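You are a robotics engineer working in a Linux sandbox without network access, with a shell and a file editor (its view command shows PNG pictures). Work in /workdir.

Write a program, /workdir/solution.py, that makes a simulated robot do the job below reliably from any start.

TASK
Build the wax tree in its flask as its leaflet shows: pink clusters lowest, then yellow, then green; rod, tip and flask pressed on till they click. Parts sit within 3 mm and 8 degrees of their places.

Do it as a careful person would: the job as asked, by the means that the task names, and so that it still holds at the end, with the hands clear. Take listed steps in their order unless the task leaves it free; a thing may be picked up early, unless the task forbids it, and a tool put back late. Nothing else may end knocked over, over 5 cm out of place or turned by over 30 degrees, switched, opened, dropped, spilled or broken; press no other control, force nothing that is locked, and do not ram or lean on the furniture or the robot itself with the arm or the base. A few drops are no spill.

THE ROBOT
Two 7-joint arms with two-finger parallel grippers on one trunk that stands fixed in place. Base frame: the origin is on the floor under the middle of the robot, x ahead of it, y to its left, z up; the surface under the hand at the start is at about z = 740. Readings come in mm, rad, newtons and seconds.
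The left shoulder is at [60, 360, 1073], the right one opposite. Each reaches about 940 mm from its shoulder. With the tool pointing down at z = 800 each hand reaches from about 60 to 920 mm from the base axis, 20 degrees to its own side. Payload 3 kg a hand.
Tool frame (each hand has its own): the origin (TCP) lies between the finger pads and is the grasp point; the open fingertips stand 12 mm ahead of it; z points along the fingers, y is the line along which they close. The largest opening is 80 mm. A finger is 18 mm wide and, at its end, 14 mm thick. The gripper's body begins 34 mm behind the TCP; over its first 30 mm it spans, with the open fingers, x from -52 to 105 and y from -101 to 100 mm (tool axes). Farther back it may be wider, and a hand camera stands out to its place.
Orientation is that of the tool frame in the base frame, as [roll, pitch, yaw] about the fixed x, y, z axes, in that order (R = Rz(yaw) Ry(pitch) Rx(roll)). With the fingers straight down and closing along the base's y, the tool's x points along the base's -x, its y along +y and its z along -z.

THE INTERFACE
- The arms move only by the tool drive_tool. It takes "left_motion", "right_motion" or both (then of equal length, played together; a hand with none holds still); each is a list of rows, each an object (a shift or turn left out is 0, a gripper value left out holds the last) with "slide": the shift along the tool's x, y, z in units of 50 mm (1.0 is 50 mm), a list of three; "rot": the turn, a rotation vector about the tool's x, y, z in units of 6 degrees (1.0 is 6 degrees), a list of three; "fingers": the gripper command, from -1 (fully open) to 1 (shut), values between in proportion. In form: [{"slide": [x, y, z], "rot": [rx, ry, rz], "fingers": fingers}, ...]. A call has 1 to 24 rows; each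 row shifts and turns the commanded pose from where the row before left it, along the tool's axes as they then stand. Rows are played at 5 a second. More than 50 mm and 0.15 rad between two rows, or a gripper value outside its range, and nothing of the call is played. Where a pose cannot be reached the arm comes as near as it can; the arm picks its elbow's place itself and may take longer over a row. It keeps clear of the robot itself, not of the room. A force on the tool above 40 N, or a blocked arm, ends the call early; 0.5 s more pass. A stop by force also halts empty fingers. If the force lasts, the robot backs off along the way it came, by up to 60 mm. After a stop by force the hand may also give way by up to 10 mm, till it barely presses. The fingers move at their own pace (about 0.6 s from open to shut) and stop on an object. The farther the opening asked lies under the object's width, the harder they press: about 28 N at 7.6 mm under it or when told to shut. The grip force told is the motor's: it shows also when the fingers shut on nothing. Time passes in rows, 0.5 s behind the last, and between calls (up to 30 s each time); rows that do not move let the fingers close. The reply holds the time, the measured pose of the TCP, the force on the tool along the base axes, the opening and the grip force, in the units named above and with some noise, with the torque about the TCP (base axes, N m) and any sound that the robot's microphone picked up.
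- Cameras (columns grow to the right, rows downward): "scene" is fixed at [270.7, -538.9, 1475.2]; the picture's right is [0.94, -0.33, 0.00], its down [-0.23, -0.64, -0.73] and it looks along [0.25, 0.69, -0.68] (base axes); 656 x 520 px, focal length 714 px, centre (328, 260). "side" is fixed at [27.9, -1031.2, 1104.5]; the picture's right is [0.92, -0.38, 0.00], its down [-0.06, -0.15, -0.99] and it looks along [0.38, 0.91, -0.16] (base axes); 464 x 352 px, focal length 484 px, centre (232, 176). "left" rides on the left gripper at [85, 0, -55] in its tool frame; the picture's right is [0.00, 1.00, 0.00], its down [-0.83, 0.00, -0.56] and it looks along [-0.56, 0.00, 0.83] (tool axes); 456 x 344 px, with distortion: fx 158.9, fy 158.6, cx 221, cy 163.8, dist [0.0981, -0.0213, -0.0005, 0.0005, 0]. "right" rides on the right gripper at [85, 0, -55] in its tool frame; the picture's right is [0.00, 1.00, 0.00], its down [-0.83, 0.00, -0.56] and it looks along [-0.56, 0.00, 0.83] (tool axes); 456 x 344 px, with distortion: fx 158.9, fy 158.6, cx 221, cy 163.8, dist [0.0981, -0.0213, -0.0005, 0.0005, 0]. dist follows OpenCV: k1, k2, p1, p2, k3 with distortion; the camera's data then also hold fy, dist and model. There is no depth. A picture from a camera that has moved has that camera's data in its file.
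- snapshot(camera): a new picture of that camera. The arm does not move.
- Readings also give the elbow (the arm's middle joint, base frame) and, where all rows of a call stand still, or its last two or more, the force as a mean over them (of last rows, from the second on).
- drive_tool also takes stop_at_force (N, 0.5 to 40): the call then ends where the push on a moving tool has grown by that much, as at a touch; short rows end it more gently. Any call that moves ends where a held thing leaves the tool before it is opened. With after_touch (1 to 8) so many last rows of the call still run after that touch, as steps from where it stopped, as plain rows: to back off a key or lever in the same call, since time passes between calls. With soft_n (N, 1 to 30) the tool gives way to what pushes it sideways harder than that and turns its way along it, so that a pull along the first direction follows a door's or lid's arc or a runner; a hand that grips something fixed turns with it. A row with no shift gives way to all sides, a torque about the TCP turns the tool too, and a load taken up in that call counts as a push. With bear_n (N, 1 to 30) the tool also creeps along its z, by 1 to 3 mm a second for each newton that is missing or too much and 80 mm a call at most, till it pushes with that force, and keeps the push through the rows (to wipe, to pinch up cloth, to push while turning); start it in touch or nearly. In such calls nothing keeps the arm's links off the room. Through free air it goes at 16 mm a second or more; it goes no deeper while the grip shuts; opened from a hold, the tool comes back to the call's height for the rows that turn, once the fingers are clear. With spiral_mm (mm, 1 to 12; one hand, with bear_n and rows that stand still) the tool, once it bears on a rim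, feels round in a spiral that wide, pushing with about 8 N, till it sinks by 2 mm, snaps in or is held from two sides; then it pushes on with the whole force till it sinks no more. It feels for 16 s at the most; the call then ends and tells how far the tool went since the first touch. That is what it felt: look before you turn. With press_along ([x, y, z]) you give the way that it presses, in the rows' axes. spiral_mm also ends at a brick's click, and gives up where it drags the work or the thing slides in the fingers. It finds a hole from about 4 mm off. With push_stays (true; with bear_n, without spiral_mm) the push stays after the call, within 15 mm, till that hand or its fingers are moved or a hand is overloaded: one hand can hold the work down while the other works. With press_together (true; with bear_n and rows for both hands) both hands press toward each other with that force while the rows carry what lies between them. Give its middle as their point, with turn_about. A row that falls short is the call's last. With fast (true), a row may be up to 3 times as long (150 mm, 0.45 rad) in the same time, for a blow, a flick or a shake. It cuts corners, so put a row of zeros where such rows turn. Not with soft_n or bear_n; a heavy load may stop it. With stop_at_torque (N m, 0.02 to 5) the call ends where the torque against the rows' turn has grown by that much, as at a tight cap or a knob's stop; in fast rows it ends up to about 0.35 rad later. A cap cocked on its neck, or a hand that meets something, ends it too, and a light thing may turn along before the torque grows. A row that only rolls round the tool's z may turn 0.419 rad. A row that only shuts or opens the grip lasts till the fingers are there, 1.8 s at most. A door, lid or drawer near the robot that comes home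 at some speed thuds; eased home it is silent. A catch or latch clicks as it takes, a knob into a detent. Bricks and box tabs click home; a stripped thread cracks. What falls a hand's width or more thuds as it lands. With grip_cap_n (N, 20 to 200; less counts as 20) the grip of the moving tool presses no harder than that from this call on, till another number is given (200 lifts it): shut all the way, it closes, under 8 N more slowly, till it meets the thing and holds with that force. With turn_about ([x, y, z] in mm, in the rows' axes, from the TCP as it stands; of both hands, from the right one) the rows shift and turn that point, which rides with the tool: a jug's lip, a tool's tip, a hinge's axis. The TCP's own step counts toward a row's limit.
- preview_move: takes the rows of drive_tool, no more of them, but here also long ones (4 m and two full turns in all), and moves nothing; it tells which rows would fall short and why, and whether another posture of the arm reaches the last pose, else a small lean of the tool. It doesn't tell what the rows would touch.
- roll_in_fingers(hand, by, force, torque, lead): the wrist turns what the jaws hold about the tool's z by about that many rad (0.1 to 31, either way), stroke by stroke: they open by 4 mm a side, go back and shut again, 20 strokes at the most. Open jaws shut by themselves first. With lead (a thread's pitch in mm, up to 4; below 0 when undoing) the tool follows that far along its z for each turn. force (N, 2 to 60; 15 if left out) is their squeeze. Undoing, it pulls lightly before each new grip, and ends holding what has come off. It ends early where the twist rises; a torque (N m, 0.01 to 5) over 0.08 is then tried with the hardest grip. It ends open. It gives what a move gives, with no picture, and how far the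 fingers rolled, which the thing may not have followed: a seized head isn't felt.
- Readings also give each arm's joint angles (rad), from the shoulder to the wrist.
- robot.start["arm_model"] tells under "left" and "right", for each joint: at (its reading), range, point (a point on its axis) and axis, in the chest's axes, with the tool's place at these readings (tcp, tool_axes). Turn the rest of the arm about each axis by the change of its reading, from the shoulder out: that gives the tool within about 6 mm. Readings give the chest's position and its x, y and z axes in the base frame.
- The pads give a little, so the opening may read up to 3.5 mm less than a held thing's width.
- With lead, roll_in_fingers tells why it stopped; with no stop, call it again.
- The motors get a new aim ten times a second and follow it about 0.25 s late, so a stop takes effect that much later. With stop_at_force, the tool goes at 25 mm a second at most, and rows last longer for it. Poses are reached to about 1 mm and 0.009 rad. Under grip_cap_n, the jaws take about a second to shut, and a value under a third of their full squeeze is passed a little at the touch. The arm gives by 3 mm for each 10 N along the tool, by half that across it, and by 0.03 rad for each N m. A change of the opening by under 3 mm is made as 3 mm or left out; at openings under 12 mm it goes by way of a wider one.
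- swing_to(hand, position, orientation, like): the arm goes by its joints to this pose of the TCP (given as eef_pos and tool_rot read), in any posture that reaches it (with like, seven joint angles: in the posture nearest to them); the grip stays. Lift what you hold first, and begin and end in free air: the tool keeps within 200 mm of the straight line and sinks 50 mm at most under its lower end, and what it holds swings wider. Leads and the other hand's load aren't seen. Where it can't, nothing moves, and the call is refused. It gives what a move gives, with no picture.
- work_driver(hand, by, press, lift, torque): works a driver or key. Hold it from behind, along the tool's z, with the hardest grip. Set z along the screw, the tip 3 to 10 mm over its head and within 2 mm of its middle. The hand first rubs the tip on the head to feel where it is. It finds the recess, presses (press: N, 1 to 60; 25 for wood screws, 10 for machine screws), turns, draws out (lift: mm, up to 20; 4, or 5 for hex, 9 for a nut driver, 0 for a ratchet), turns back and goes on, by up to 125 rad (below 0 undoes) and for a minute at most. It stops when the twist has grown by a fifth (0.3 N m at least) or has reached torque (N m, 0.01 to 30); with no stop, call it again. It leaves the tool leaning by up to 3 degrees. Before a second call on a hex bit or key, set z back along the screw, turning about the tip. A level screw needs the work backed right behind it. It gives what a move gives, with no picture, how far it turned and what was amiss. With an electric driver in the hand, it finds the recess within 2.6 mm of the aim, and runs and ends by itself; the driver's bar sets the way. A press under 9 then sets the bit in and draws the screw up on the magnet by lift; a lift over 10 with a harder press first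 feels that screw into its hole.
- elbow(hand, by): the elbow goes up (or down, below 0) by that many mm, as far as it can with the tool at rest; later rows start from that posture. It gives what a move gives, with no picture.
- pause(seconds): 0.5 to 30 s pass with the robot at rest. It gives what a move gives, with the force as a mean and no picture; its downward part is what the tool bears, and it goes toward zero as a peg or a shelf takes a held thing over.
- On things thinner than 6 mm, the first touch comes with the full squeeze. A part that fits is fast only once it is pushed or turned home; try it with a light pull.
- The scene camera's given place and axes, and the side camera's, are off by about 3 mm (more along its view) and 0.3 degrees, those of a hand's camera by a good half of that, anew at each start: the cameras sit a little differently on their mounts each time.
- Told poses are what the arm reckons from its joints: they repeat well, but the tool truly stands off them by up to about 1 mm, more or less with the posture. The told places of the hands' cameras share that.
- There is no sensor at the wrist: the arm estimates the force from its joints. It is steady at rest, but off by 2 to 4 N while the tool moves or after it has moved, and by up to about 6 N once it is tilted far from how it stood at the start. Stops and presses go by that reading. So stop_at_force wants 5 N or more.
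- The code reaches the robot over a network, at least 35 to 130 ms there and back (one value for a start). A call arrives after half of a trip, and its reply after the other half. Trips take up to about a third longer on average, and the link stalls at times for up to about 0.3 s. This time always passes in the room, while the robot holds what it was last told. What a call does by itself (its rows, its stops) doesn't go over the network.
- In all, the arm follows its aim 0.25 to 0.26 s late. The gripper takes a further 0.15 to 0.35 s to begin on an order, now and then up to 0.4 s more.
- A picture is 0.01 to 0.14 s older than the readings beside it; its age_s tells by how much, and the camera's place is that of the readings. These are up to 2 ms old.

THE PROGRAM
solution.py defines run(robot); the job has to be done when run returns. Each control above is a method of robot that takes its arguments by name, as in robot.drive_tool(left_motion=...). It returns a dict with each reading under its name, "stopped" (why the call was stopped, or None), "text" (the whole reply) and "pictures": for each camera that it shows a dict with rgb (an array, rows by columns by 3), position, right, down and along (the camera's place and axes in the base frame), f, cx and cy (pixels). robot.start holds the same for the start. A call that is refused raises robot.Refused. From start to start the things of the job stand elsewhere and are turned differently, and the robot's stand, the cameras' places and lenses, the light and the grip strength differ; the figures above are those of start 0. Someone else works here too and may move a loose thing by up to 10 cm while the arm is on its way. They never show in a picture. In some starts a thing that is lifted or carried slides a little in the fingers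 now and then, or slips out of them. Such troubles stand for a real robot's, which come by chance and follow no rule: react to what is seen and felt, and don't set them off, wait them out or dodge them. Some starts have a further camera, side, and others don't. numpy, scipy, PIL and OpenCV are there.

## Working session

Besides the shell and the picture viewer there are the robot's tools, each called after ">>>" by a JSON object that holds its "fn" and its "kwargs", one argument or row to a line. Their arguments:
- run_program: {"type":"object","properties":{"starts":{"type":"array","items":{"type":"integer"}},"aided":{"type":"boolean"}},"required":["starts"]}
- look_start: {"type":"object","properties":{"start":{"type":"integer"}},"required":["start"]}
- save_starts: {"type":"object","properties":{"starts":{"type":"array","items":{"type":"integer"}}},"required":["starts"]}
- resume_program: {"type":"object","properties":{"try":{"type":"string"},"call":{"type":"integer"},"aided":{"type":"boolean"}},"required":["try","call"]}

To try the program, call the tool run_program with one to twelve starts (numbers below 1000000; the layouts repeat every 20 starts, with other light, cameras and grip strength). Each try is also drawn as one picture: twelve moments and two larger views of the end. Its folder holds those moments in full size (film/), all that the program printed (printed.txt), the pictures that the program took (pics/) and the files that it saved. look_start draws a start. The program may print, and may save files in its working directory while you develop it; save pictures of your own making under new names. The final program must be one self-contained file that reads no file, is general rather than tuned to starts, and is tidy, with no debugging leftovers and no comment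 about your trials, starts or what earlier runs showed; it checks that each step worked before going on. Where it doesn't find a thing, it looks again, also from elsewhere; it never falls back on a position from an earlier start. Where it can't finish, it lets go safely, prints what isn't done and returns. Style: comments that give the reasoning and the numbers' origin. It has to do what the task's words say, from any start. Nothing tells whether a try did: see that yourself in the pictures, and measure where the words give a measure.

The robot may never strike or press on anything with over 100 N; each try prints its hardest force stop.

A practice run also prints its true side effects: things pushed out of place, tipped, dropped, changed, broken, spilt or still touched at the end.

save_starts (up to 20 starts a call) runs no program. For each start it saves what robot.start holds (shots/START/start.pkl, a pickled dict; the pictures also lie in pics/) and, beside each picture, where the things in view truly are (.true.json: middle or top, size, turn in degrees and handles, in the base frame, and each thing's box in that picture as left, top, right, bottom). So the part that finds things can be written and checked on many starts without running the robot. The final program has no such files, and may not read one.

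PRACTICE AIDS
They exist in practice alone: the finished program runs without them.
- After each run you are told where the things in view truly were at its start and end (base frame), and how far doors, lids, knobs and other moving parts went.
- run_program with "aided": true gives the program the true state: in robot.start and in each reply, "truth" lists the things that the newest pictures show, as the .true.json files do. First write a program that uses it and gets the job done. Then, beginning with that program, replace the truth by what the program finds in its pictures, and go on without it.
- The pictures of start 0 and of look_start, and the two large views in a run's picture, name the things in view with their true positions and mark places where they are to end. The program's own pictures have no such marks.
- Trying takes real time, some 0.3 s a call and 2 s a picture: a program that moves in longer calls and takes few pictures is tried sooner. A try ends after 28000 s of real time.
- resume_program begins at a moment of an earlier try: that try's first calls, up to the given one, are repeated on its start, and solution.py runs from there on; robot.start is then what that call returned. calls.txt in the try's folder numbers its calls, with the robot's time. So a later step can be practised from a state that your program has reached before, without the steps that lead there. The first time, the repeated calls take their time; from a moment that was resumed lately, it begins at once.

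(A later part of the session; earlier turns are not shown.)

```bash
cd /workdir && cat src/a_head.py src/e_arm.py src/h_job.py
```

```text
"""Builds the wax tree in its flask, in the order of the leaflet.

    1 base   2 rod, pressed in   3 two pink   4 two yellow   5 four green clusters,
    each a quarter turn from the one below   6 tip, pressed on   7 flask, pressed on   8 sleeve

Parts are found by fitting their outlines to the hand camera's pictures. Every grip is chosen from
many by its clearance from the other things, and every step is looked at before the next begins.
Lengths are in mm and angles in rad, in the base frame unless a comment says otherwise.
"""
import itertools
from typing import NamedTuple

import cv2
import numpy as np
from scipy import ndimage, optimize, stats
from scipy.spatial import ConvexHull, cKDTree
from scipy.spatial.transform import Rotation

TABLE = 740.0                      # height of the table top, given with the robot
UP = np.array([0.0, 0.0, 1.0])
DOWN = np.diag([-1.0, 1.0, -1.0])  # tool axes with the fingers down, closing along the base's y
deg = np.radians


class Unfinished(Exception):
    """The job cannot go on."""


def turn(vector):
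    return Rotation.from_rotvec(vector).as_matrix()


def turn_of(matrix):
    return Rotation.from_matrix(matrix).as_rotvec()


def wrap(angle, period=2 * np.pi):
    return (angle + period / 2) % period - period / 2


def pose(position, axes=np.eye(3)):
    frame = np.eye(4)
    frame[:3, :3], frame[:3, 3] = axes, position
    return frame


def shifted(frame, shift):
    return pose(shift) @ frame


def spun(frame, angle, about):
    """The frame turned about the vertical through that point."""
    return pose(about, turn(angle * UP)) @ shifted(frame, -about)


def place(frame, points):
    return points @ frame[:3, :3].T + frame[:3, 3]


def distance(frame, other):
    return np.linalg.norm((frame - other)[:3, 3])


def angle_between(frame, other):
    return np.linalg.norm(turn_of(frame[:3, :3].T @ other[:3, :3]))


def yaw_of(frame):
    return np.arctan2(frame[1, 0], frame[0, 0])


def hand_axes(yaw, pitch=0.0):
    """Fingers down and turned by yaw; a pitch above 0 leans the hand so that its camera rises."""
    return turn(yaw * UP) @ DOWN @ turn([0, pitch, 0])


# ------------------------------------------------------------------------------------------- arm
class Retry(Exception):
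    """Something is not as it was thought to be: look round again and begin the step anew."""


class Arm:
    """One arm: its kinematics, its moves, its jaws and what they hold."""

    def __init__(self, robot, side):
        self.robot, self.side = robot, side
        model = robot.start['arm_model'][side]
        chest = pose(robot.start['chest position'], np.transpose(robot.start['chest axes']))
        self.zero, self.limits = np.array(model['at']), np.array(model['range'])
        self.axes = np.array(model['axis']) @ chest[:3, :3].T
        self.axes /= np.linalg.norm(self.axes, axis=1, keepdims=True)
        self.pivots = place(chest, np.array(model['point']))
        self.zero_tool = chest @ pose(model['tcp'], Rotation.from_matrix(
            np.transpose(model['tool_axes'])).as_matrix())
        self.mount = np.zeros(6)    # the camera's offset, see calibrate()
        self.wall = np.inf          # y of the wall on the left
        self.load = {}              # held part -> its frame in the tool's axes
        self.clicked = False
        self.grip = None            # how the load is held
        self.taken = None           # the tool's pose and the opening when it was taken
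        self.read(robot.start)

    def links(self, joints):
        """How each link has moved from where the arm's model has it."""
        frames, frame = [], np.eye(4)
        for axes, pivot in zip(turn(self.axes * (joints - self.zero)[:, None]), self.pivots):
            frame = frame @ pose(pivot - axes @ pivot, axes)
            frames.append(frame)
        return frames

    def tool_at(self, joints):
        return self.links(joints)[-1] @ self.zero_tool

    def forearm(self, joints):
        """Middles of balls of 55 that hold the forearm's ends, both of which bulge to its left."""
        links = self.links(joints)
        return np.vstack([place(links[3], self.pivots[3] + np.outer([0, 85], self.axes[3])),
                          place(links[4], self.pivots[5] + np.outer([0, 80], self.axes[5]))])

    def slack(self, joints):
        """How far the nearest joint is from the end of its useful range.
        The arm is stretched at an elbow of 0.47; with the forearm rolled far it moves badly."""
        return min(*(joints - self.limits[:, 0] - 0.05), *(self.limits[:, 1] - joints - 0.05),
                   joints[3] - 0.52, 1.56 - abs(joints[4]))

    def reach(self, tool, joints, fixed=None):
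        """Moves all joints but the fixed one as little as may be till the tool has that pose.
        Returns them, or None where the pose is out of reach."""
        joints = joints.copy()
        for _ in range(40):
            links = np.array(self.links(joints))
            now = links[-1] @ self.zero_tool
            error = np.append((tool - now)[:3, 3] / 300, turn_of(tool[:3, :3] @ now[:3, :3].T))
            if np.abs(error).max() < 3e-4:
                return joints if self.slack(joints) > 0 else None
            axes = np.einsum('ijk,ik->ij', links[:, :3, :3], self.axes)
            levers = now[:3, 3] - np.einsum('ijk,ik->ij', links[:, :3, :3], self.pivots) - links[:, :3, 3]
            slopes = np.hstack([np.cross(axes, levers) / 300, axes]) * (np.arange(7) != fixed)[:, None]
            step = np.linalg.solve(slopes @ slopes.T + 1e-3 * np.eye(7), slopes @ error)
            joints += step / max(1, np.abs(step).max() / 0.4)
        return None

    def solve(self, tool):
        """Joint angles for the tool's pose with the elbow straight up, or None if out of reach."""
        offset = tool[:3, 3] - self.pivots[0]
        bearing = np.arctan2(offset[1], offset[0])
        middle = self.limits[6].mean()
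        roll = wrap(np.arctan2(-tool[0, 1], tool[1, 1]) - bearing - middle) + middle
        joints = self.reach(tool, np.array([-bearing, 0.4, 0, 1.9, 0, 0.9, roll]), fixed=2)
        lack = 0 if joints is None else self.forearm(joints)[:, 1].max() + 80 - self.wall
        if lack > 0:
            # Near the wall the elbow swings inward, which turns the bulge back by 110 mm a rad.
            swung = joints + np.array([1.0, 0.2, -1.0, 0, 0, 0, -min(lack / 110, 0.6)])
            swung = self.reach(tool, swung, fixed=6)
            joints = joints if swung is None else swung
        return joints

    def read(self, reply):
        axes = Rotation.from_euler('xyz', reply[self.side + '_tool_rot']).as_matrix()
        self.tool = pose(reply[self.side + '_eef_pos'], axes)
        self.joints = np.array(reply[self.side + '_joint angles'])
        self.opening = reply[self.side + '_gripper_width']
        self.squeeze = reply[self.side + '_grip_force']
        self.clicked |= any(line.startswith('heard') and ('snap' in line or 'click' in line)
                            for line in reply['text'].splitlines())
        for part, hold in self.load.items():
            part.frame = self.tool @ hold
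        return reply['stopped']

    def carrying(self, frame, height=0.0):
        """The tool's pose that has the held part at that frame, or that much over it."""
        hold, = self.load.values()
        return shifted(frame @ np.linalg.inv(hold), height * UP)

    def drive(self, rows, **options):
        """Plays the rows; returns why they were stopped, or None."""
        for first in range(0, len(rows), 24):
            motion = {self.side + '_motion': rows[first:first + 24]}
            stopped = self.read(self.robot.drive_tool(**motion, **options))
            if stopped:
                return stopped
        return None

    def slide(self, target, pace=20.0, **options):
        """Goes straight to the pose, `pace` mm a row, and comes to rest there.

        The rows are reckoned from the measured pose, so a second slide takes out what the first
        one left. Returns why the move was stopped, or None.
        """
        shift, axes = (target - self.tool)[:3, 3], self.tool[:3, :3]
        swing = turn_of(axes.T @ target[:3, :3])
        count = int(np.ceil(max(np.linalg.norm(shift) / pace, np.linalg.norm(swing) / 0.1, 1)))
        rows = [{'slide': ((axes @ turn(swing * i / count)).T @ shift / count / 50).tolist(),
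                 'rot': (swing / count / deg(6)).tolist()} for i in range(count)]
        return self.drive(rows + [{}], **options)

    def go(self, target, pace=20.0, within=3.0, **options):
        """A slide that has to end within that many mm of the pose."""
        for _ in range(4):
            stopped = self.slide(target, pace, **options)
            if stopped:
                raise Retry(stopped)
            miss = distance(target, self.tool)
            if max(miss, 60 * angle_between(target, self.tool)) < within:
                return
        if miss > within + 1.5:
            raise Retry(f'the {self.side} hand stays {miss:.0f} mm short of its aim')

    def swing(self, joints):
        """Goes by the joints, which unlike rows leaves the elbow where it was planned."""
        target = self.tool_at(joints)
        try:
            stopped = self.read(self.robot.swing_to(
                hand=self.side, position=target[:3, 3].tolist(), like=joints.tolist(),
                orientation=Rotation.from_matrix(target[:3, :3]).as_euler('xyz').tolist()))
        except self.robot.Refused:
            stopped = None
            for between in np.linspace(self.joints, joints, 5)[1:]:
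                stopped = stopped or self.slide(self.tool_at(between), 30)
        if stopped:
            raise Retry(stopped)

    def push_home(self):
        """Presses down ever harder till there is a click. Returns whether there was one.

        Push fits take 5 to 25 N, and the arm's estimate of its force is off by up to 6 N.
        """
        down = (-UP @ self.tool[:3, :3]).tolist()
        for force in (12, 18, 24, 30):
            if not self.clicked:
                self.drive([{}] * 6, bear_n=force, press_along=down)
        if not self.clicked:
            self.slide(shifted(self.tool, -14 * UP), 1, stop_at_force=36)
        return self.clicked

    def jaws(self, opening):
        row = {'fingers': float(np.clip(1 - opening / 40, -1, 1))}
        if self.drive([row]):       # a stop may have halted the fingers
            self.drive([row])

    def clamp(self, width, give):
        """Grips with the full force, or a soft thing by `give` mm. Returns whether the jaws met it."""
        self.jaws(width - give if give else 0)
        return self.squeeze > 2 and max(width - give - 4, 2) < self.opening < width + 2

    def pinch(self, width):
        """Grips wax with 1 to 4 N. Returns whether the jaws met it.

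        Wax cracks under the 20 N that come once the opening asked is 1 mm under its width. The
        jaws' least step is 3 mm, though, and is made for an order of 2: so from 2 mm over the
        width an order for just the width takes them in by that 1 mm without asking for it.
        """
        for attempt in range(4):
            self.jaws(width + 2.0 - 0.4 * attempt)
            if self.squeeze < 1.0:
                self.jaws(max(self.opening - 2.2, width - 0.7 - 0.3 * attempt))
            if self.squeeze >= 0.7:
                return True
            self.jaws(width + 6)
        return False


# ------------------------------------------------------------------------------------------- job
# The leaflet's order, and the height of each part's foot over the table in the finished tree: the
# base's floor is 6 thick, the lowest hub rests 14 up the rod, the tip covers 8 of the rod, and the
# sleeve 12 of the flask.
ORDER = ['base', 'rod'] + ['pink'] * 2 + ['yellow'] * 2 + ['green'] * 4 + ['tip', 'flask', 'sleeve']
SEATS = [0, 6, *(20 + HUB * np.arange(8)), 6 + ROD_LENGTH - 8, 6, 6 + FLASK_LENGTH - 12]
# How far over its seat a part rests when it has missed the mouth, and at most when it has found
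# it. The rod's fit grips from the very mouth, so there the two cannot be told apart.
FITS = {'rod': (10, 13), 'tip': (8, 6.5), 'flask': (9, 4.5), 'sleeve': (12, 4)}
# To pinch a low cluster the hand leans so far that the rod passes its palm.
TWIST_PITCHES = ((0,), (40, 45, 50), (-45, -55))


class Job(Bench):
    """The leaflet's steps. add() takes the next one and check() looks at what it has done."""

    def __init__(self, robot):
        super().__init__(robot)
        self.pressed = set()        # the kinds that have been felt or heard to go home

    def built(self, kind):
        return self.of(kind, 'built')[0]

    def progress(self):
        return len(self.of(state='built'))

    def stack(self):
        return sorted((part for part in self.of(state='built') if part.kind in CLUSTERS),
                      key=lambda part: part.frame[2, 3])

    def deviations(self):
        """Each cluster's yaw less the quarter turns that it ought to have from the lowest."""
        yaws = np.array([yaw_of(part.frame) - level * np.pi / 2 for level, part in enumerate(self.stack())])
        return yaws[0] + wrap(yaws - yaws[0], np.pi)

    def seat(self):
        """Where the next part's foot belongs."""
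        return self.built('base').frame[:3, 3] + SEATS[self.progress()] * UP

    # -- adding a part

    def suits(self, foot):
        """Whether the hand can work at a tree there from all sides, and still take every part."""
        loose = [part for part in self.of(state='loose') if part.kind not in ('base', 'rod')]
        fixed = np.vstack([self.room.things, cylinder(37, 0, 15) + foot,
                           place(pose(foot + 6 * UP), np.vstack(SHAPES['rod']))])
        tops = np.vstack([fixed] + [part.corners() for part in loose])
        for yaw in YAWS[:12:2]:
            upright = twist_tools(foot + 90 * UP, yaw, (0,))
            leaning = twist_tools(foot + (SEATS[3] + 5) * UP, yaw, np.hstack(TWIST_PITCHES[1:]))
            if not all(any(clearance(self.left, tool, 56, {}, self.room, tops) > 2 for tool in tools)
                       for tools in (upright, leaning)):
                return False
        tops = np.vstack([fixed, cylinder(24, 60, 108) + foot, circle(8, 124) + foot])
        return all(any(grip_gap(arm, grip, self.room, tops) > 3
                       for arm in (self.left, self.right) for grip in grips(part))
                   for part in loose if np.linalg.norm(part.middle() - foot) < 250)

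    def set_base(self):
        if not self.of('base'):
            raise Retry('the base is not in view')
        if not self.suits(self.of('base')[0].frame[:3, 3]):
            self.fetch('base')
            self.put_down(self.left, self.suits)
        self.of('base')[0].state = 'built'

    def bring(self, frames):
        """Carries the held part to above the best of these frames, which is returned.
        A last look from there shows whether the part has slid or the tree has been moved."""
        frame = self.setting(self.left, frames, self.of(state='built'))
        if frame is None:
            raise Retry('the hand has no room at the tree')
        self.travel(self.left, self.left.carrying(frame))
        view, base = self.look(self.left), self.built('base')
        self.check_load(view)
        if self.seen(base, view) > 0.35:
            self.measure(base, [view], 'xy', 3)
        return frame

    def press(self, kind):
        """Lowers a part onto its seat and presses it home; the sleeve only has to rest there.

        The flask's seat is tight and low, so it is felt for in a spiral. The others catch their
        part from 1.7 mm off, but sideways force would drag or tip the light base: where such a
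        part has missed, it is lifted and tried on a ring round that place.
        """
        arm, part, (mouth, inside) = self.left, self.fetch(kind), FITS[kind]
        frame = self.bring(turned(self.seat()))

        def missed():
            return part.frame[2, 3] > frame[2, 3] + inside

        arm.clicked = False
        for offset in [0 * UP, *circle(2.0, 0, 6)[[0, 3, 1, 4, 2, 5]]]:
            aim = shifted(frame, offset)
            arm.go(arm.carrying(aim, mouth + 10), within=0.5, stop_at_force=TOUCH)
            if not (arm.slide(arm.carrying(aim, -8), 2, stop_at_force=TOUCH) or arm.clicked):
                raise Retry(f'the {kind} has met nothing')
            if missed():
                self.check_load(self.look(arm), 5)      # or has it only slid down in the fingers?
            if missed() and kind == 'flask':
                arm.drive([{}] * 3, bear_n=10, spiral_mm=3)
            if not missed() and (kind == 'sleeve' or arm.push_home()):
                break
            arm.go(shifted(arm.tool, mouth * UP), 4)
        else:
            raise Retry(f'the {kind} did not go home')
        self.shift_tree(offset)
        self.pressed.add(kind)
        part.frame = aim
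        self.release(arm, 'built')

    def thread(self, kind):
        """Puts a cluster over the rod's end and lets it slide home.

        The palm would not pass the rod anyway, and a cluster that is led down rubs on the rod,
        which shakes those below out of line. Only the first is led as far as the palm allows.
        """
        arm, part, level = self.left, self.fetch(kind), len(self.stack())
        yaws = self.deviations().mean() + level * np.pi / 2 + np.array([0, np.pi]) if level else YAWS
        frame = self.bring(turned(self.built('rod').frame[:3, 3] + (ROD_LENGTH - 10) * UP, yaws))
        arm.go(arm.carrying(frame, 13), within=0.5, stop_at_force=TOUCH)
        arm.go(arm.carrying(frame), 3, within=1.5, stop_at_force=TOUCH)
        self.check_load(self.look(arm), 5)      # had it missed the rod, that would have pushed it
        if not level:
            arm.go(arm.carrying(frame, -33), 4, within=1.5, stop_at_force=TOUCH)
        part.frame = pose(self.seat(), frame[:3, :3])
        self.release(arm, 'built')

    def add(self):
        kind = ORDER[self.progress()]
        if kind == 'base':
            self.set_base()
        elif kind in CLUSTERS:
            self.thread(kind)
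        else:
            self.press(kind)

    # -- checking it

    def side_views(self, height):
        """Two views at right angles, with the open fingers over the base at that height. They
        are taken along the tree's axes, so the arm errs in them as it does when threading."""
        spot = self.built('base').frame[:3, 3] + height * UP
        axis = self.deviations().mean() if self.stack() else deg(45)
        sides = [[pose(spot, hand_axes(axis + side + half)) for half in (0, np.pi)]
                 for side in (0, np.pi / 2)]
        sides.sort(key=lambda tools: -abs(tools[0][:3, 0] @ self.left.tool[:3, 0]))
        return [self.view_from(tools) for tools in sides]

    def follow_rod(self):
        """Measures the rod's upper end, which is what the parts must meet."""
        rod, views = self.built('rod'), self.side_views(SEATS[1] + ROD_LENGTH - 5)
        bare = SHAPES['rod'][2 + len(self.stack()):]
        rest = Part('rod', rod.frame, SHAPES['rod'][1:2] + bare[:-5])    # red too, so it is masked
        frame = self.measure(Part('rod', rod.frame, bare[-6:]), views, 'xyz', 4, [rest] + self.besides(rod))
        self.shift_tree((frame - rod.frame)[:3, 3])
        rod.frame = frame

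    def read_turns(self):
        """Measures the clusters' yaws in a view down the rod. Returns whether the top one is there.

        The top one may have spun by any angle as it fell, and so may the one that it fell on. The
        top one matches by 0.65 to 0.9, which is 0.4 or more better than its not being there. Deeper
        down only the yellow ones show well enough to be followed, and those by small steps.
        """
        lens = self.built('rod').frame[:3, 3] + (ROD_LENGTH + 60) * UP
        view = self.view_from([pose(lens, hand_axes(yaw, deg(15))) @ pose([-85, 0, 55]) for yaw in YAWS])
        for depth, part in enumerate(self.stack()[::-1]):
            if depth < (4 if part.kind == 'yellow' else 2):
                reach, play = 90 if depth < 2 else 8, 0 if depth else 2.5
                matches, without, shift = match_turns(part, view, self.of(state='built'), play)
                if depth == 0 and matches.max() < max(without + 0.2, 0.45):
                    return False
                view.position = view.position - shift
                angle = deg(np.argmax(matches[90 - reach:90 + reach]) - reach)
                part.frame = spun(part.frame, angle, part.middle())
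        return True

    def twist(self, level, angle):
        """Pinches a cluster on the rod and turns it, and with it those that rest on it. It is
        lifted a little, so as not to drag those below; under the tip the stack has 1 mm of play."""
        arm, stack = self.left, self.stack()
        part, tops = stack[level], self.tops(stack)
        width, middle = SPANS[part.kind][0], part.frame[:3, 3] + 5 * UP
        for pitches in TWIST_PITCHES:
            tool = self.best_pose(arm, twist_tools(middle, yaw_of(part.frame), pitches), tops, width + 9)
            if tool is not None:
                break
        else:
            return
        self.travel(arm, tool)
        arm.jaws(width + 9)
        arm.go(shifted(tool, 15 * UP), within=0.8, stop_at_force=TOUCH)
        arm.go(tool, 8, within=0.6, stop_at_force=TOUCH)
        if arm.pinch(width):
            lifted = shifted(arm.tool, (0.6 if self.of('tip', 'built') else 1.5) * UP)
            for aim in (lifted, lifted, spun(lifted, angle, middle)):
                arm.slide(aim, stop_at_force=TOUCH)
            for above in stack[level:]:
                above.frame = spun(above.frame, angle, middle)
        arm.jaws(width + 10)
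        arm.go(shifted(arm.tool, 30 * UP), 10)

    def align(self, allowed):
        """Turns the lowest cluster that is more than `allowed` degrees out of line with those
        below it, or up to 5 deeper down, where it is less well seen. Returns whether none was."""
        if not self.read_turns():
            self.parts.remove(self.stack()[-1])
            raise Retry('the cluster is not on the rod')
        yaws = self.deviations()
        for level in range(1, len(yaws)):
            error, depth = yaws[level] - yaws[:level].mean(), len(yaws) - 1 - level
            if abs(error) > deg(max(allowed, min(2.5 + 0.6 * depth, 5))):
                self.twist(level, -error)
                return False
        return True

    def check_seat(self, part):
        """Measures the base, tip, flask or sleeve. One that isn't home is taken to be set anew."""
        top = part.corners()[:, 2].max() - TABLE
        views = self.side_views(max(top + 25 * (part.kind != 'tip'), ROD_LENGTH))
        try:
            frame = self.measure(part, views, 'xyz', 6)
        except Retry:
            self.parts.remove(part)
            raise
        if part.kind == 'base' or (part.kind in self.pressed and frame[2, 3] < part.frame[2, 3] + 3):
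            self.shift_tree((frame - part.frame)[:3, 3])
        else:
            print(f'The {part.kind} is not home.')
            part.frame, part.state = frame, 'loose'

    def check(self):
        """Looks at the part that was added last, and learns from it where the tree now stands.
        The tip's click can shake the clusters, and turning one can drag the base. The task allows
        8 degrees, which are drawn on where turning does not help."""
        kind = ORDER[self.progress() - 1]
        for allowed in (2.5, 2.5, 3, 3, 4, 5, 6, 7):
            if kind == 'rod' or kind in CLUSTERS:
                self.follow_rod()
            elif self.of(kind, 'built'):
                self.check_seat(self.built(kind))
            if kind not in (*CLUSTERS, 'tip') or self.align(allowed):
                return
        raise Retry('a cluster stays out of line')

    # -- when a step has failed

    def let_go(self, keep=()):
        """Gets the hands clear, and empty but for these kinds."""
        for arm in (self.left, self.right):
            if arm.load and arm.opening < arm.taken[1] - 2:       # the jaws have run on: it is gone
                self.release(arm, 'loose')
            if arm is self.left and arm.joints[2] > 0.4:           # the elbow is out toward the wall
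                arm.read(self.robot.elbow(hand=arm.side, by=60))
            self.rise(arm)
            kinds = [part.kind for part in arm.load if part.kind not in keep]
            if kinds == ['rod']:        # it cannot be stood on the table
                self.put_back(arm)
            elif kinds:
                self.put_down(arm)

    def recover(self):
        """Finds everything anew. If the next part is nowhere on the table, it may have fallen
        into its place, so it is taken to be there till check() has looked."""
        self.let_go(keep=['rod'])
        self.survey()
        for kind in ORDER[max(self.progress(), 2):self.progress() + 1]:
            if len(self.of(kind)) < KIT[kind]:
                self.parts.append(Part(kind, pose(self.seat())))
                self.parts[-1].state = 'built'


def run(robot):
    job, done, tries, lost = Job(robot), 0, 0, True
    try:
        while done < len(ORDER):
            try:
                if lost:
                    job.recover()
                else:
                    job.add()
                job.check()
                lost, tries = False, 0 if job.progress() > done else tries + 1
                done = job.progress()
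            except (Retry, robot.Refused) as trouble:
                print(f'Step {done + 1} ({ORDER[done]}): {trouble}.')
                lost, tries = True, tries + 1
            if tries > 14:
                raise Unfinished(f'the {ORDER[done]} could not be put in its place')
        print('The tree stands in its flask.')
    except Unfinished as trouble:
        print(f'Not done: {", ".join(ORDER[done:])}; {trouble}.')
    try:
        job.let_go()
    except (Retry, robot.Refused) as trouble:
        print(f'The hands could not be cleared: {trouble}.')
```

```bash
cd /workdir && cat src/g_bench.py
```

```text
# ----------------------------------------------------------------------------------------- bench
KIT = {'rod': 1, 'base': 1, 'sleeve': 1, 'flask': 1, 'pink': 2, 'tip': 1, 'yellow': 2, 'green': 4}
PARKED = {'left': pose([330, 330, 1120], DOWN), 'right': pose([300, -480, 1120], DOWN)}
MIDDLE = {'left': pose([450, 150, 1080], DOWN), 'right': pose([450, -200, 1080], DOWN)}
# Two rows of views, from over the leaflet's top (1005) and no nearer the wall than the shoulder.
SURVEY = ([pose([420, y, 1045], hand_axes(0, deg(20))) for y in (340, 120, -100)]
          + [pose([620, y, 1035], hand_axes(0, deg(10))) for y in (-80, 130, 340)])
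ELSEWHERE = [(0, 0, 0), (-100, -150, 0), (100, 150, 0), (100, -150, 0), (-100, 150, 0)]
TOUCH = 8.0     # N: the least force stop that the arm's own estimate doesn't set off


def turned(position, yaws=YAWS):
    return [pose(position, turn(yaw * UP)) for yaw in yaws]


def effort(arm, tool):
    """A pose's cost: the turn to it, and a camera that looks toward the robot and the green floor."""
    return 3 * angle_between(arm.tool, tool) + 25 * max(tool[0, 0], 0)


class Bench:
    """The two arms and what they know of the table: looking, moving about, taking and leaving."""

    def __init__(self, robot):
        self.robot = robot
        self.left, self.right = Arm(robot, 'left'), Arm(robot, 'right')
        self.room, self.parts, self.just_surveyed = None, [], False
        self.failed = []        # the tool's poses in grips that were reached for and came to nothing
        self.handled = set()    # the kinds that have been in a hand, and so may have fallen
        self.shifts = []        # the kinds of the parts that seemed to have shifted in the fingers
        self.offsets = itertools.cycle(ELSEWHERE)

    def of(self, kind=None, state=None):
        return [part for part in self.parts if kind in (None, part.kind) and state in (None, part.state)]

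    def tops(self, without=()):
        """Points on everything that stands on the table."""
        return np.vstack([self.room.things] + [part.corners() for part in self.parts
                                               if part not in without and part.state != 'held'])

    # -- moving about

    def lowest(self, arm, tool):
        pieces = hand_pieces(80, arm.load)
        return place(tool, np.vstack([piece for piece, _ in pieces]))[:, 2].min()

    def ceiling(self, arm):
        """The height above which all is free where that arm works, save the leaflet and the wall."""
        if not self.parts:
            return TABLE + 200
        tops = self.tops()
        if arm is self.left:
            tops = tops[tops[:, 1] > self.room.left - KIT_WIDTH]
        return tops[:, 2].max(initial=TABLE + FLASK_LENGTH) + 10

    def hover(self, arm, tool):
        """The pose straight over this one at which hand and load clear everything."""
        return shifted(tool, max(0, self.ceiling(arm) + 20 - self.lowest(arm, tool)) * UP)

    def rise(self, arm):
        target = self.hover(arm, arm.tool)
        if target[2, 3] > arm.tool[2, 3] + 3:
            arm.go(target, 30, within=8)

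    def way_is_free(self, arm, postures):
        pieces, ceiling = hand_pieces(80, arm.load), self.ceiling(arm)
        for start, end in zip(postures, postures[1:]):
            for joints in np.linspace(start, end, 16)[1:-1]:
                tool = arm.tool_at(joints)
                if self.lowest(arm, tool) < ceiling or (
                        self.room and wall_gap(arm, joints, tool, pieces, self.room) < 0):
                    return False
        return True

    def travel(self, arm, tool):
        """Goes up, across, and to rest over the pose. The other arm is put out of the way first."""
        other = self.right if arm is self.left else self.left
        if distance(other.tool, PARKED[other.side]) > 50 and tool is not PARKED[arm.side]:
            self.travel(other, PARKED[other.side])
        self.rise(arm)
        target = self.hover(arm, tool)
        goal = arm.solve(target)
        if goal is None:
            raise Retry(f'the {arm.side} hand cannot get over its aim')
        way = [goal]
        if not self.way_is_free(arm, [arm.joints, goal]):       # turn the hand in mid-air instead
            middle = arm.solve(MIDDLE[arm.side])[:6]
            way = [np.append(middle, arm.joints[6]), np.append(middle, goal[6]), goal]
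        for joints in way:
            if any(part.kind in ('tip', 'flask', 'sleeve') for part in arm.load):
                # Lost at a swing's speed, these would roll far: they go by slow rows.
                for stage in np.linspace(arm.joints, joints, 5)[1:]:
                    arm.go(arm.tool_at(stage), 10, within=10)
                    arm.swing(stage)
            else:
                arm.swing(joints)
        arm.go(target)

    def best_pose(self, arm, tools, tops, opening=80):
        """Of these poses for the empty hand, the nearest that has room; None if none has."""
        best = cheapest([(effort(arm, tool), (tool,)) for tool in tools],
                        lambda tool: clearance(arm, tool, opening, {}, self.room, tops))
        return best and best[0]

    # -- looking

    def look(self, arm):
        picture = self.robot.snapshot(camera=arm.side)['pictures'][arm.side]
        view = View(picture, arm.tool, arm.opening, arm.mount)
        view.scenery = self.room.scenery() if self.room else {}
        return view

    def views(self, arm, tools):
        views = []
        for tool in tools:
            self.travel(arm, tool)
            views.append(self.look(arm))
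        return views

    def view_from(self, tools):
        """A view from the best of these poses, or from over it."""
        arm = self.left
        tool = self.best_pose(arm, tools, self.tops())
        if tool is None:
            tool = self.best_pose(arm, [self.hover(arm, tool) for tool in tools], self.tops())
        if tool is None:
            raise Retry('the hand has no room to look')
        self.travel(arm, tool)
        arm.jaws(80)
        arm.go(tool, stop_at_force=TOUCH)
        return self.look(arm)

    def close_views(self, arm, offset):
        """Three views round a point near the middle of the small parts."""
        small = [part.middle() for part in self.parts if part.kind in CLUSTERS]
        spot = np.median(small or [MIDDLE['left'][:3, 3]], axis=0) + offset
        most_left = self.room.left - 230 if arm is self.left else 100
        spot = np.clip(spot, [440, 0, TABLE], [max(self.room.leaflet[0, 3] - 130, 440), most_left, TABLE])
        return self.views(arm, [pose(spot, hand_axes(yaw)) for yaw in deg([60, -30, -120])])

    def besides(self, part):
        return [other for other in self.parts if other is not part]

    def seen(self, part, view):
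        """How much of the part that view can show, from 0 to 1."""
        return Window(view, part.outline(), self.besides(part), 0).seen

    def measure(self, part, views, free, reach=6.0, others=None):
        """The frame that the views give the part, which has to be about where it was thought."""
        probe = part.outline()
        overlap = fit(probe, views, others or self.besides(part), free, reach) or 0
        least = 0.25 if probe.kind == 'rim' else 0.5    # a rim is lost where the leaflet is behind it
        if overlap < least or distance(probe.frame, part.frame) > 2 * reach:
            raise Retry(f'the {part.kind} is not where it should be')
        return probe.frame

    def check_load(self, view, slack=3.0):
        """The part must still sit in the left hand as it was taken, or have slid straight down.
        Against the far background its outline reads some 1 mm off, so less than 2 is let be.
        A shift that shows again after a fresh grip is the camera's, so each one widens the slack."""
        arm, (part,) = self.left, self.left.load
        if self.seen(part, view) < 0.35:
            return
        slid = part.outline()
        window = Window(view, slid, self.besides(part), 20)
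        drop = max(np.arange(0, 36, 1.0), key=lambda drop: window.overlap(shifted(part.frame, -drop * UP)))
        slid.frame = shifted(part.frame, -drop * UP * (drop >= 2))
        shift = distance(self.measure(slid, [view], 'xy', 4, self.besides(part)), slid.frame)
        if shift > slack + 0.7 * self.shifts.count(part.kind):
            self.shifts.append(part.kind)
            raise Retry(f'the {part.kind} has shifted in the fingers')
        part.frame, arm.load[part] = slid.frame, np.linalg.inv(arm.tool) @ slid.frame

    def swap_ends(self, sleeve, views):
        """Turns the sleeve's frame end for end if that fits the views better, and says so.
        Only a close look through it tells: the true way round then gains 0.03 or more."""
        ends = Part('sleeve', sleeve.frame), Part('sleeve', sleeve.frame @ END_FOR_END['sleeve'])
        kept, swapped = (fit(end, views, self.besides(sleeve), free_axes(end), 3) or 0 for end in ends)
        if swapped < kept + 0.005:
            return False
        sleeve.frame = ends[1].frame
        return True

    def look_round_tip(self, tip):
        """Finds which way up it rests, in views from all four sides that have room."""
        spot, views = np.append(tip.middle()[:2], TABLE), []
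        for yaws in np.split(YAWS, 4):
            tools = [pose(spot + 45 * UP, hand_axes(yaw)) for yaw in yaws[:3]]
            if self.best_pose(self.left, tools, self.tops()) is not None:
                views.append(self.view_from(tools))
        tip.frame = fallen_tip(spot, views, self.besides(tip))

    def inspect(self, view):
        """Someone else may have moved a part into the hand's way: those in full view are checked."""
        for part in self.of(state='loose'):
            if np.linalg.norm(part.middle() - view.position) < 330 and self.seen(part, view) > 0.9:
                self.measure(part, [view], 'xy')

    def find_kit(self, views):
        """Finds anew all that is loose, and the base with whatever has been built on it."""
        self.parts = [part for part in self.parts if part.state != 'loose']
        for base in self.of('base', 'built'):
            for found in find('base', 1, views, self.room, self.of(state='held')):
                if distance(found.frame, base.frame) > 8:
                    self.shift_tree((found.frame - base.frame)[:3, 3])
        for kind, count in KIT.items():
            if len(self.of(kind)) < count:
                self.parts += find(kind, count - len(self.of(kind)), views, self.room, self.parts)

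    def shift_tree(self, shift):
        for part in self.of(state='built'):
            part.frame = shifted(part.frame, [shift[0], shift[1], 0])

    def survey(self):
        """Finds the kit and maps the rest; each time, the close views are taken from elsewhere."""
        for _ in range(3):
            views, first = self.views(self.left, SURVEY), self.room is None
            if first:
                self.room = Room(views)
                self.left.wall = self.room.wall
                for view in views:
                    view.scenery = self.room.scenery()
            self.find_kit(views)
            views += self.close_views(self.left, next(self.offsets))
            if first:
                self.left.mount = calibrate(views, self.parts)
            self.find_kit(views)
            if len(self.parts) == sum(KIT.values()):
                break
        self.room.map_things(views, self.parts)
        self.just_surveyed = True

    # -- taking and leaving

    def choose(self, parts, without=()):
        """The best (arm, part, grip) for any of these parts, or None. The right arm only fetches."""
        tops = {part: self.tops([part, *without]) for part in parts}

        def failures(tool):
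            return sum(distance(tool, other) < 30 and angle_between(tool, other) < deg(25)
                       for other in self.failed)

        options = [(grip.cost + 40 * (arm is self.right) + 20 * failures(grip.tool()), (arm, part, grip))
                   for arm in (self.left, self.right) for part in parts for grip in grips(part)]
        return cheapest(options, lambda arm, part, grip: grip_gap(arm, grip, self.room, tops[part]))

    def blocker(self, parts):
        """The choice of a grip on a loose part that is in the way of all grips on one of these."""
        for part in parts:
            gaps = {other: np.linalg.norm(other.middle() - part.middle())
                    for other in self.of(state='loose') if other is not part and other.kind != 'rod'}
            near = sorted((other for other in gaps if gaps[other] < 200), key=gaps.get)
            for count, other in enumerate(near, 1):
                if self.choose([part], near[:count]):
                    return self.choose([other])
        return None

    def take(self, arm, part, grip):
        """Looks from the side and then from close above the grip, and shuts the jaws on the part.

        A view is sure only of what lies across it. The jaws will centre the part across the
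        second view, so it is the first that decides how well the part is known in the hand.
        Returns False where the close look has shown that the part needs another grip.
        """
        def aim(height=0.0):
            return shifted(part.frame @ np.linalg.inv(grip.hold), height * UP)

        if not arm.mount.any():
            arm.mount = calibrate(self.close_views(arm, 0), self.parts)
        part.frame, middle = grip.frame, part.middle()
        sides = [self.hover(arm, spun(aim(), yaw, middle)) for yaw in deg([90, -90])]
        side = self.best_pose(arm, sides, self.tops()) if grip.good and not grip.tipping else None
        self.failed.append(aim())       # till it has worked
        views = self.views(arm, [aim() if side is None else side])
        if not self.just_surveyed:
            self.inspect(views[0])
        self.just_surveyed = False
        part.frame = self.measure(part, views, free_axes(part), 8)
        self.travel(arm, aim())
        arm.jaws(grip.opening)
        fingertips = place(aim(), np.vstack(finger_shape(grip.opening)))[:, 2].min()
        above = part.corners()[:, 2].max() + 12 - fingertips
        arm.go(aim(above), stop_at_force=TOUCH)
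        views.append(self.look(arm))
        if part.kind == 'sleeve' and grip.good and self.swap_ends(part, views):
            self.failed.pop()
            return False
        # With two sides, a free height takes up what shadows add to the outline's lower edge.
        part.frame = self.measure(part, views, free_axes(part) + 'z' * (side is not None), 3)
        part.frame[2, 3] = grip.frame[2, 3]
        arm.go(aim(above - 6), within=0.8, stop_at_force=TOUCH)
        arm.go(aim(), within=0.8, stop_at_force=TOUCH)
        # Taken as a whole, both rubber parts push back with 6 N or more when squeezed by so much.
        give = {'base': 8, 'sleeve': 0.38 * grip.width}.get(part.kind, 0) if grip.width > 10 else 0
        if not (arm.pinch(grip.width) if part.kind in CLUSTERS else arm.clamp(grip.width, give)):
            arm.jaws(grip.opening)
            raise Retry(f'the jaws missed the {part.kind}')
        self.failed.pop()
        self.handled.add(part.kind)
        hold = np.linalg.inv(arm.tool) @ part.frame
        hold[1, 3] = grip.hold[1, 3]        # the jaws have centred it
        arm.grip = grip._replace(frame=part.frame, hold=hold)
        arm.load, arm.taken, part.state = {part: hold}, (arm.tool, arm.opening), 'held'
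        return True

    def tip_over(self, arm):
        part, = arm.load
        for tool in arm.grip.arc():
            arm.go(tool, 12, within=4)
        arm.slide(shifted(arm.tool, -5 * UP), 2, stop_at_force=6)
        part.frame = arm.grip.frame @ arm.grip.tipping[-1]
        part.frame[2, 3] -= part.corners()[:, 2].min() - TABLE
        self.release(arm, 'loose')

    def release(self, arm, state):
        """Opens just enough to come free, and goes up."""
        part, = arm.load
        arm.load, part.state = {}, state
        arm.jaws(arm.grip.opening)
        arm.go(shifted(arm.tool, 30 * UP), 10)
        self.rise(arm)

    def free_spots(self, margin):
        """Places on the table in easy reach, those with the most room round them first."""
        spots = GRID[::4, ::4].reshape(-1, 3) + TABLE * UP
        spots = spots[self.room.inside(spots, margin) & (spots[:, 1] > self.room.left - KIT_WIDTH + 100)]
        room = cKDTree(self.tops()[:, :2]).query(spots[:, :2])[0]
        reach = np.linalg.norm((spots - self.left.pivots[0])[:, :2], axis=1)
        cost = (-np.minimum(room, 150) + np.maximum(abs(reach - 520) - 130, 0)
                + np.maximum(spots[:, 1] - self.room.left + 200, 0)
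                + np.maximum(spots[:, 0] - self.room.leaflet[0, 3] + 160, 0)
                + np.linalg.norm((spots - self.left.tool[:3, 3])[:, :2], axis=1) / 20)
        return spots[np.argsort(cost)][:150]

    def setting(self, arm, frames, without=(), allowed=lambda frame: True):
        """Of these frames for the held part, that which the hand reaches best; None if none."""
        tops = self.tops(without)

        def gap(frame):
            room = clearance(arm, arm.carrying(frame), arm.grip.opening, arm.load, self.room, tops)
            return room if room < 0 or allowed(frame) else -1

        best = cheapest([(effort(arm, arm.carrying(frame)), (frame,)) for frame in frames], gap)
        return best and best[0]

    def put_down(self, arm, suits=lambda spot: True):
        """Puts the held part at a free spot from which the left hand can take it well.
        Returns whether there was one; if not, the part goes back to where it was taken."""
        (part, hold), = arm.load.items()
        if abs(hold[2, 2]) < 0.3:       # it will lie, and may roll
            rest, margin = LYING[part.kind], 130
        else:
            rest, margin = END_FOR_END[part.kind] if hold[2, 2] > 0 else np.eye(4), 80
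        tops, taken = self.tops(), []

        def handy(frame):
            return any(grip_gap(self.left, grip, self.room, tops) > 6
                       for grip in grips(Part(part.kind, frame)) if grip.good and grip.cost < 12)

        for spot in self.free_spots(margin):
            if any(np.linalg.norm(spot - other) < 70 for other in taken) or not suits(spot):
                continue
            frame = self.setting(arm, [frame @ rest for frame in turned(spot)], allowed=handy)
            if frame is None:
                continue
            self.travel(arm, arm.carrying(frame))
            view = self.look(arm)
            ground = np.vstack([circle(radius, 0) for radius in (10, 20, 30, 40)]) + spot
            shown = view.open & (cv2.dilate(view.draw([part.corners()]), np.ones((15, 15))) == 0)
            if view.sample(shown & (view.mask('table') < 0.5), ground).sum() > 8:
                taken.append(spot)
                continue
            arm.go(arm.carrying(frame, 30), stop_at_force=TOUCH)    # the part may have slid down
            # A gentle grip cannot feel the table; a firm one goes on till it does.
            arm.slide(arm.carrying(frame, 0.5 if part.kind in CLUSTERS else -4), 2, stop_at_force=6)
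            part.frame = pose([*part.frame[:2, 3], frame[2, 3]], frame[:3, :3])
            self.release(arm, 'loose')
            return True
        self.put_back(arm)
        return False

    def put_back(self, arm):
        """Lowers the held part where it was taken, till it touches."""
        tool, _ = arm.taken
        self.travel(arm, tool)
        arm.go(self.hover(arm, tool), within=0.8)
        arm.slide(tool, 3, stop_at_force=6)
        self.release(arm, 'loose')

    def fetch(self, kind):
        """Gets a part of that kind into the left hand, in a grip that can set it in its place."""
        if self.of(kind, 'held'):
            return self.of(kind, 'held')[0]
        for _ in range(8):
            parts = self.of(kind, 'loose')
            if kind == 'tip' and kind in self.handled and parts and parts[0].middle()[2] < TABLE + 20:
                self.look_round_tip(parts[0])
            choice = self.choose(parts) or self.blocker(parts)
            if choice is None:
                break
            arm, part, grip = choice
            if not self.take(arm, part, grip):
                continue
            if grip.tipping:
                self.tip_over(arm)
                continue
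            arm.go(shifted(arm.tool, 25 * UP), 8)
            self.rise(arm)
            if part in parts and arm is self.left and grip.good:
                return part
            if not self.put_down(arm):
                break
        raise Retry(f'no {kind} lies where it can be taken')
```

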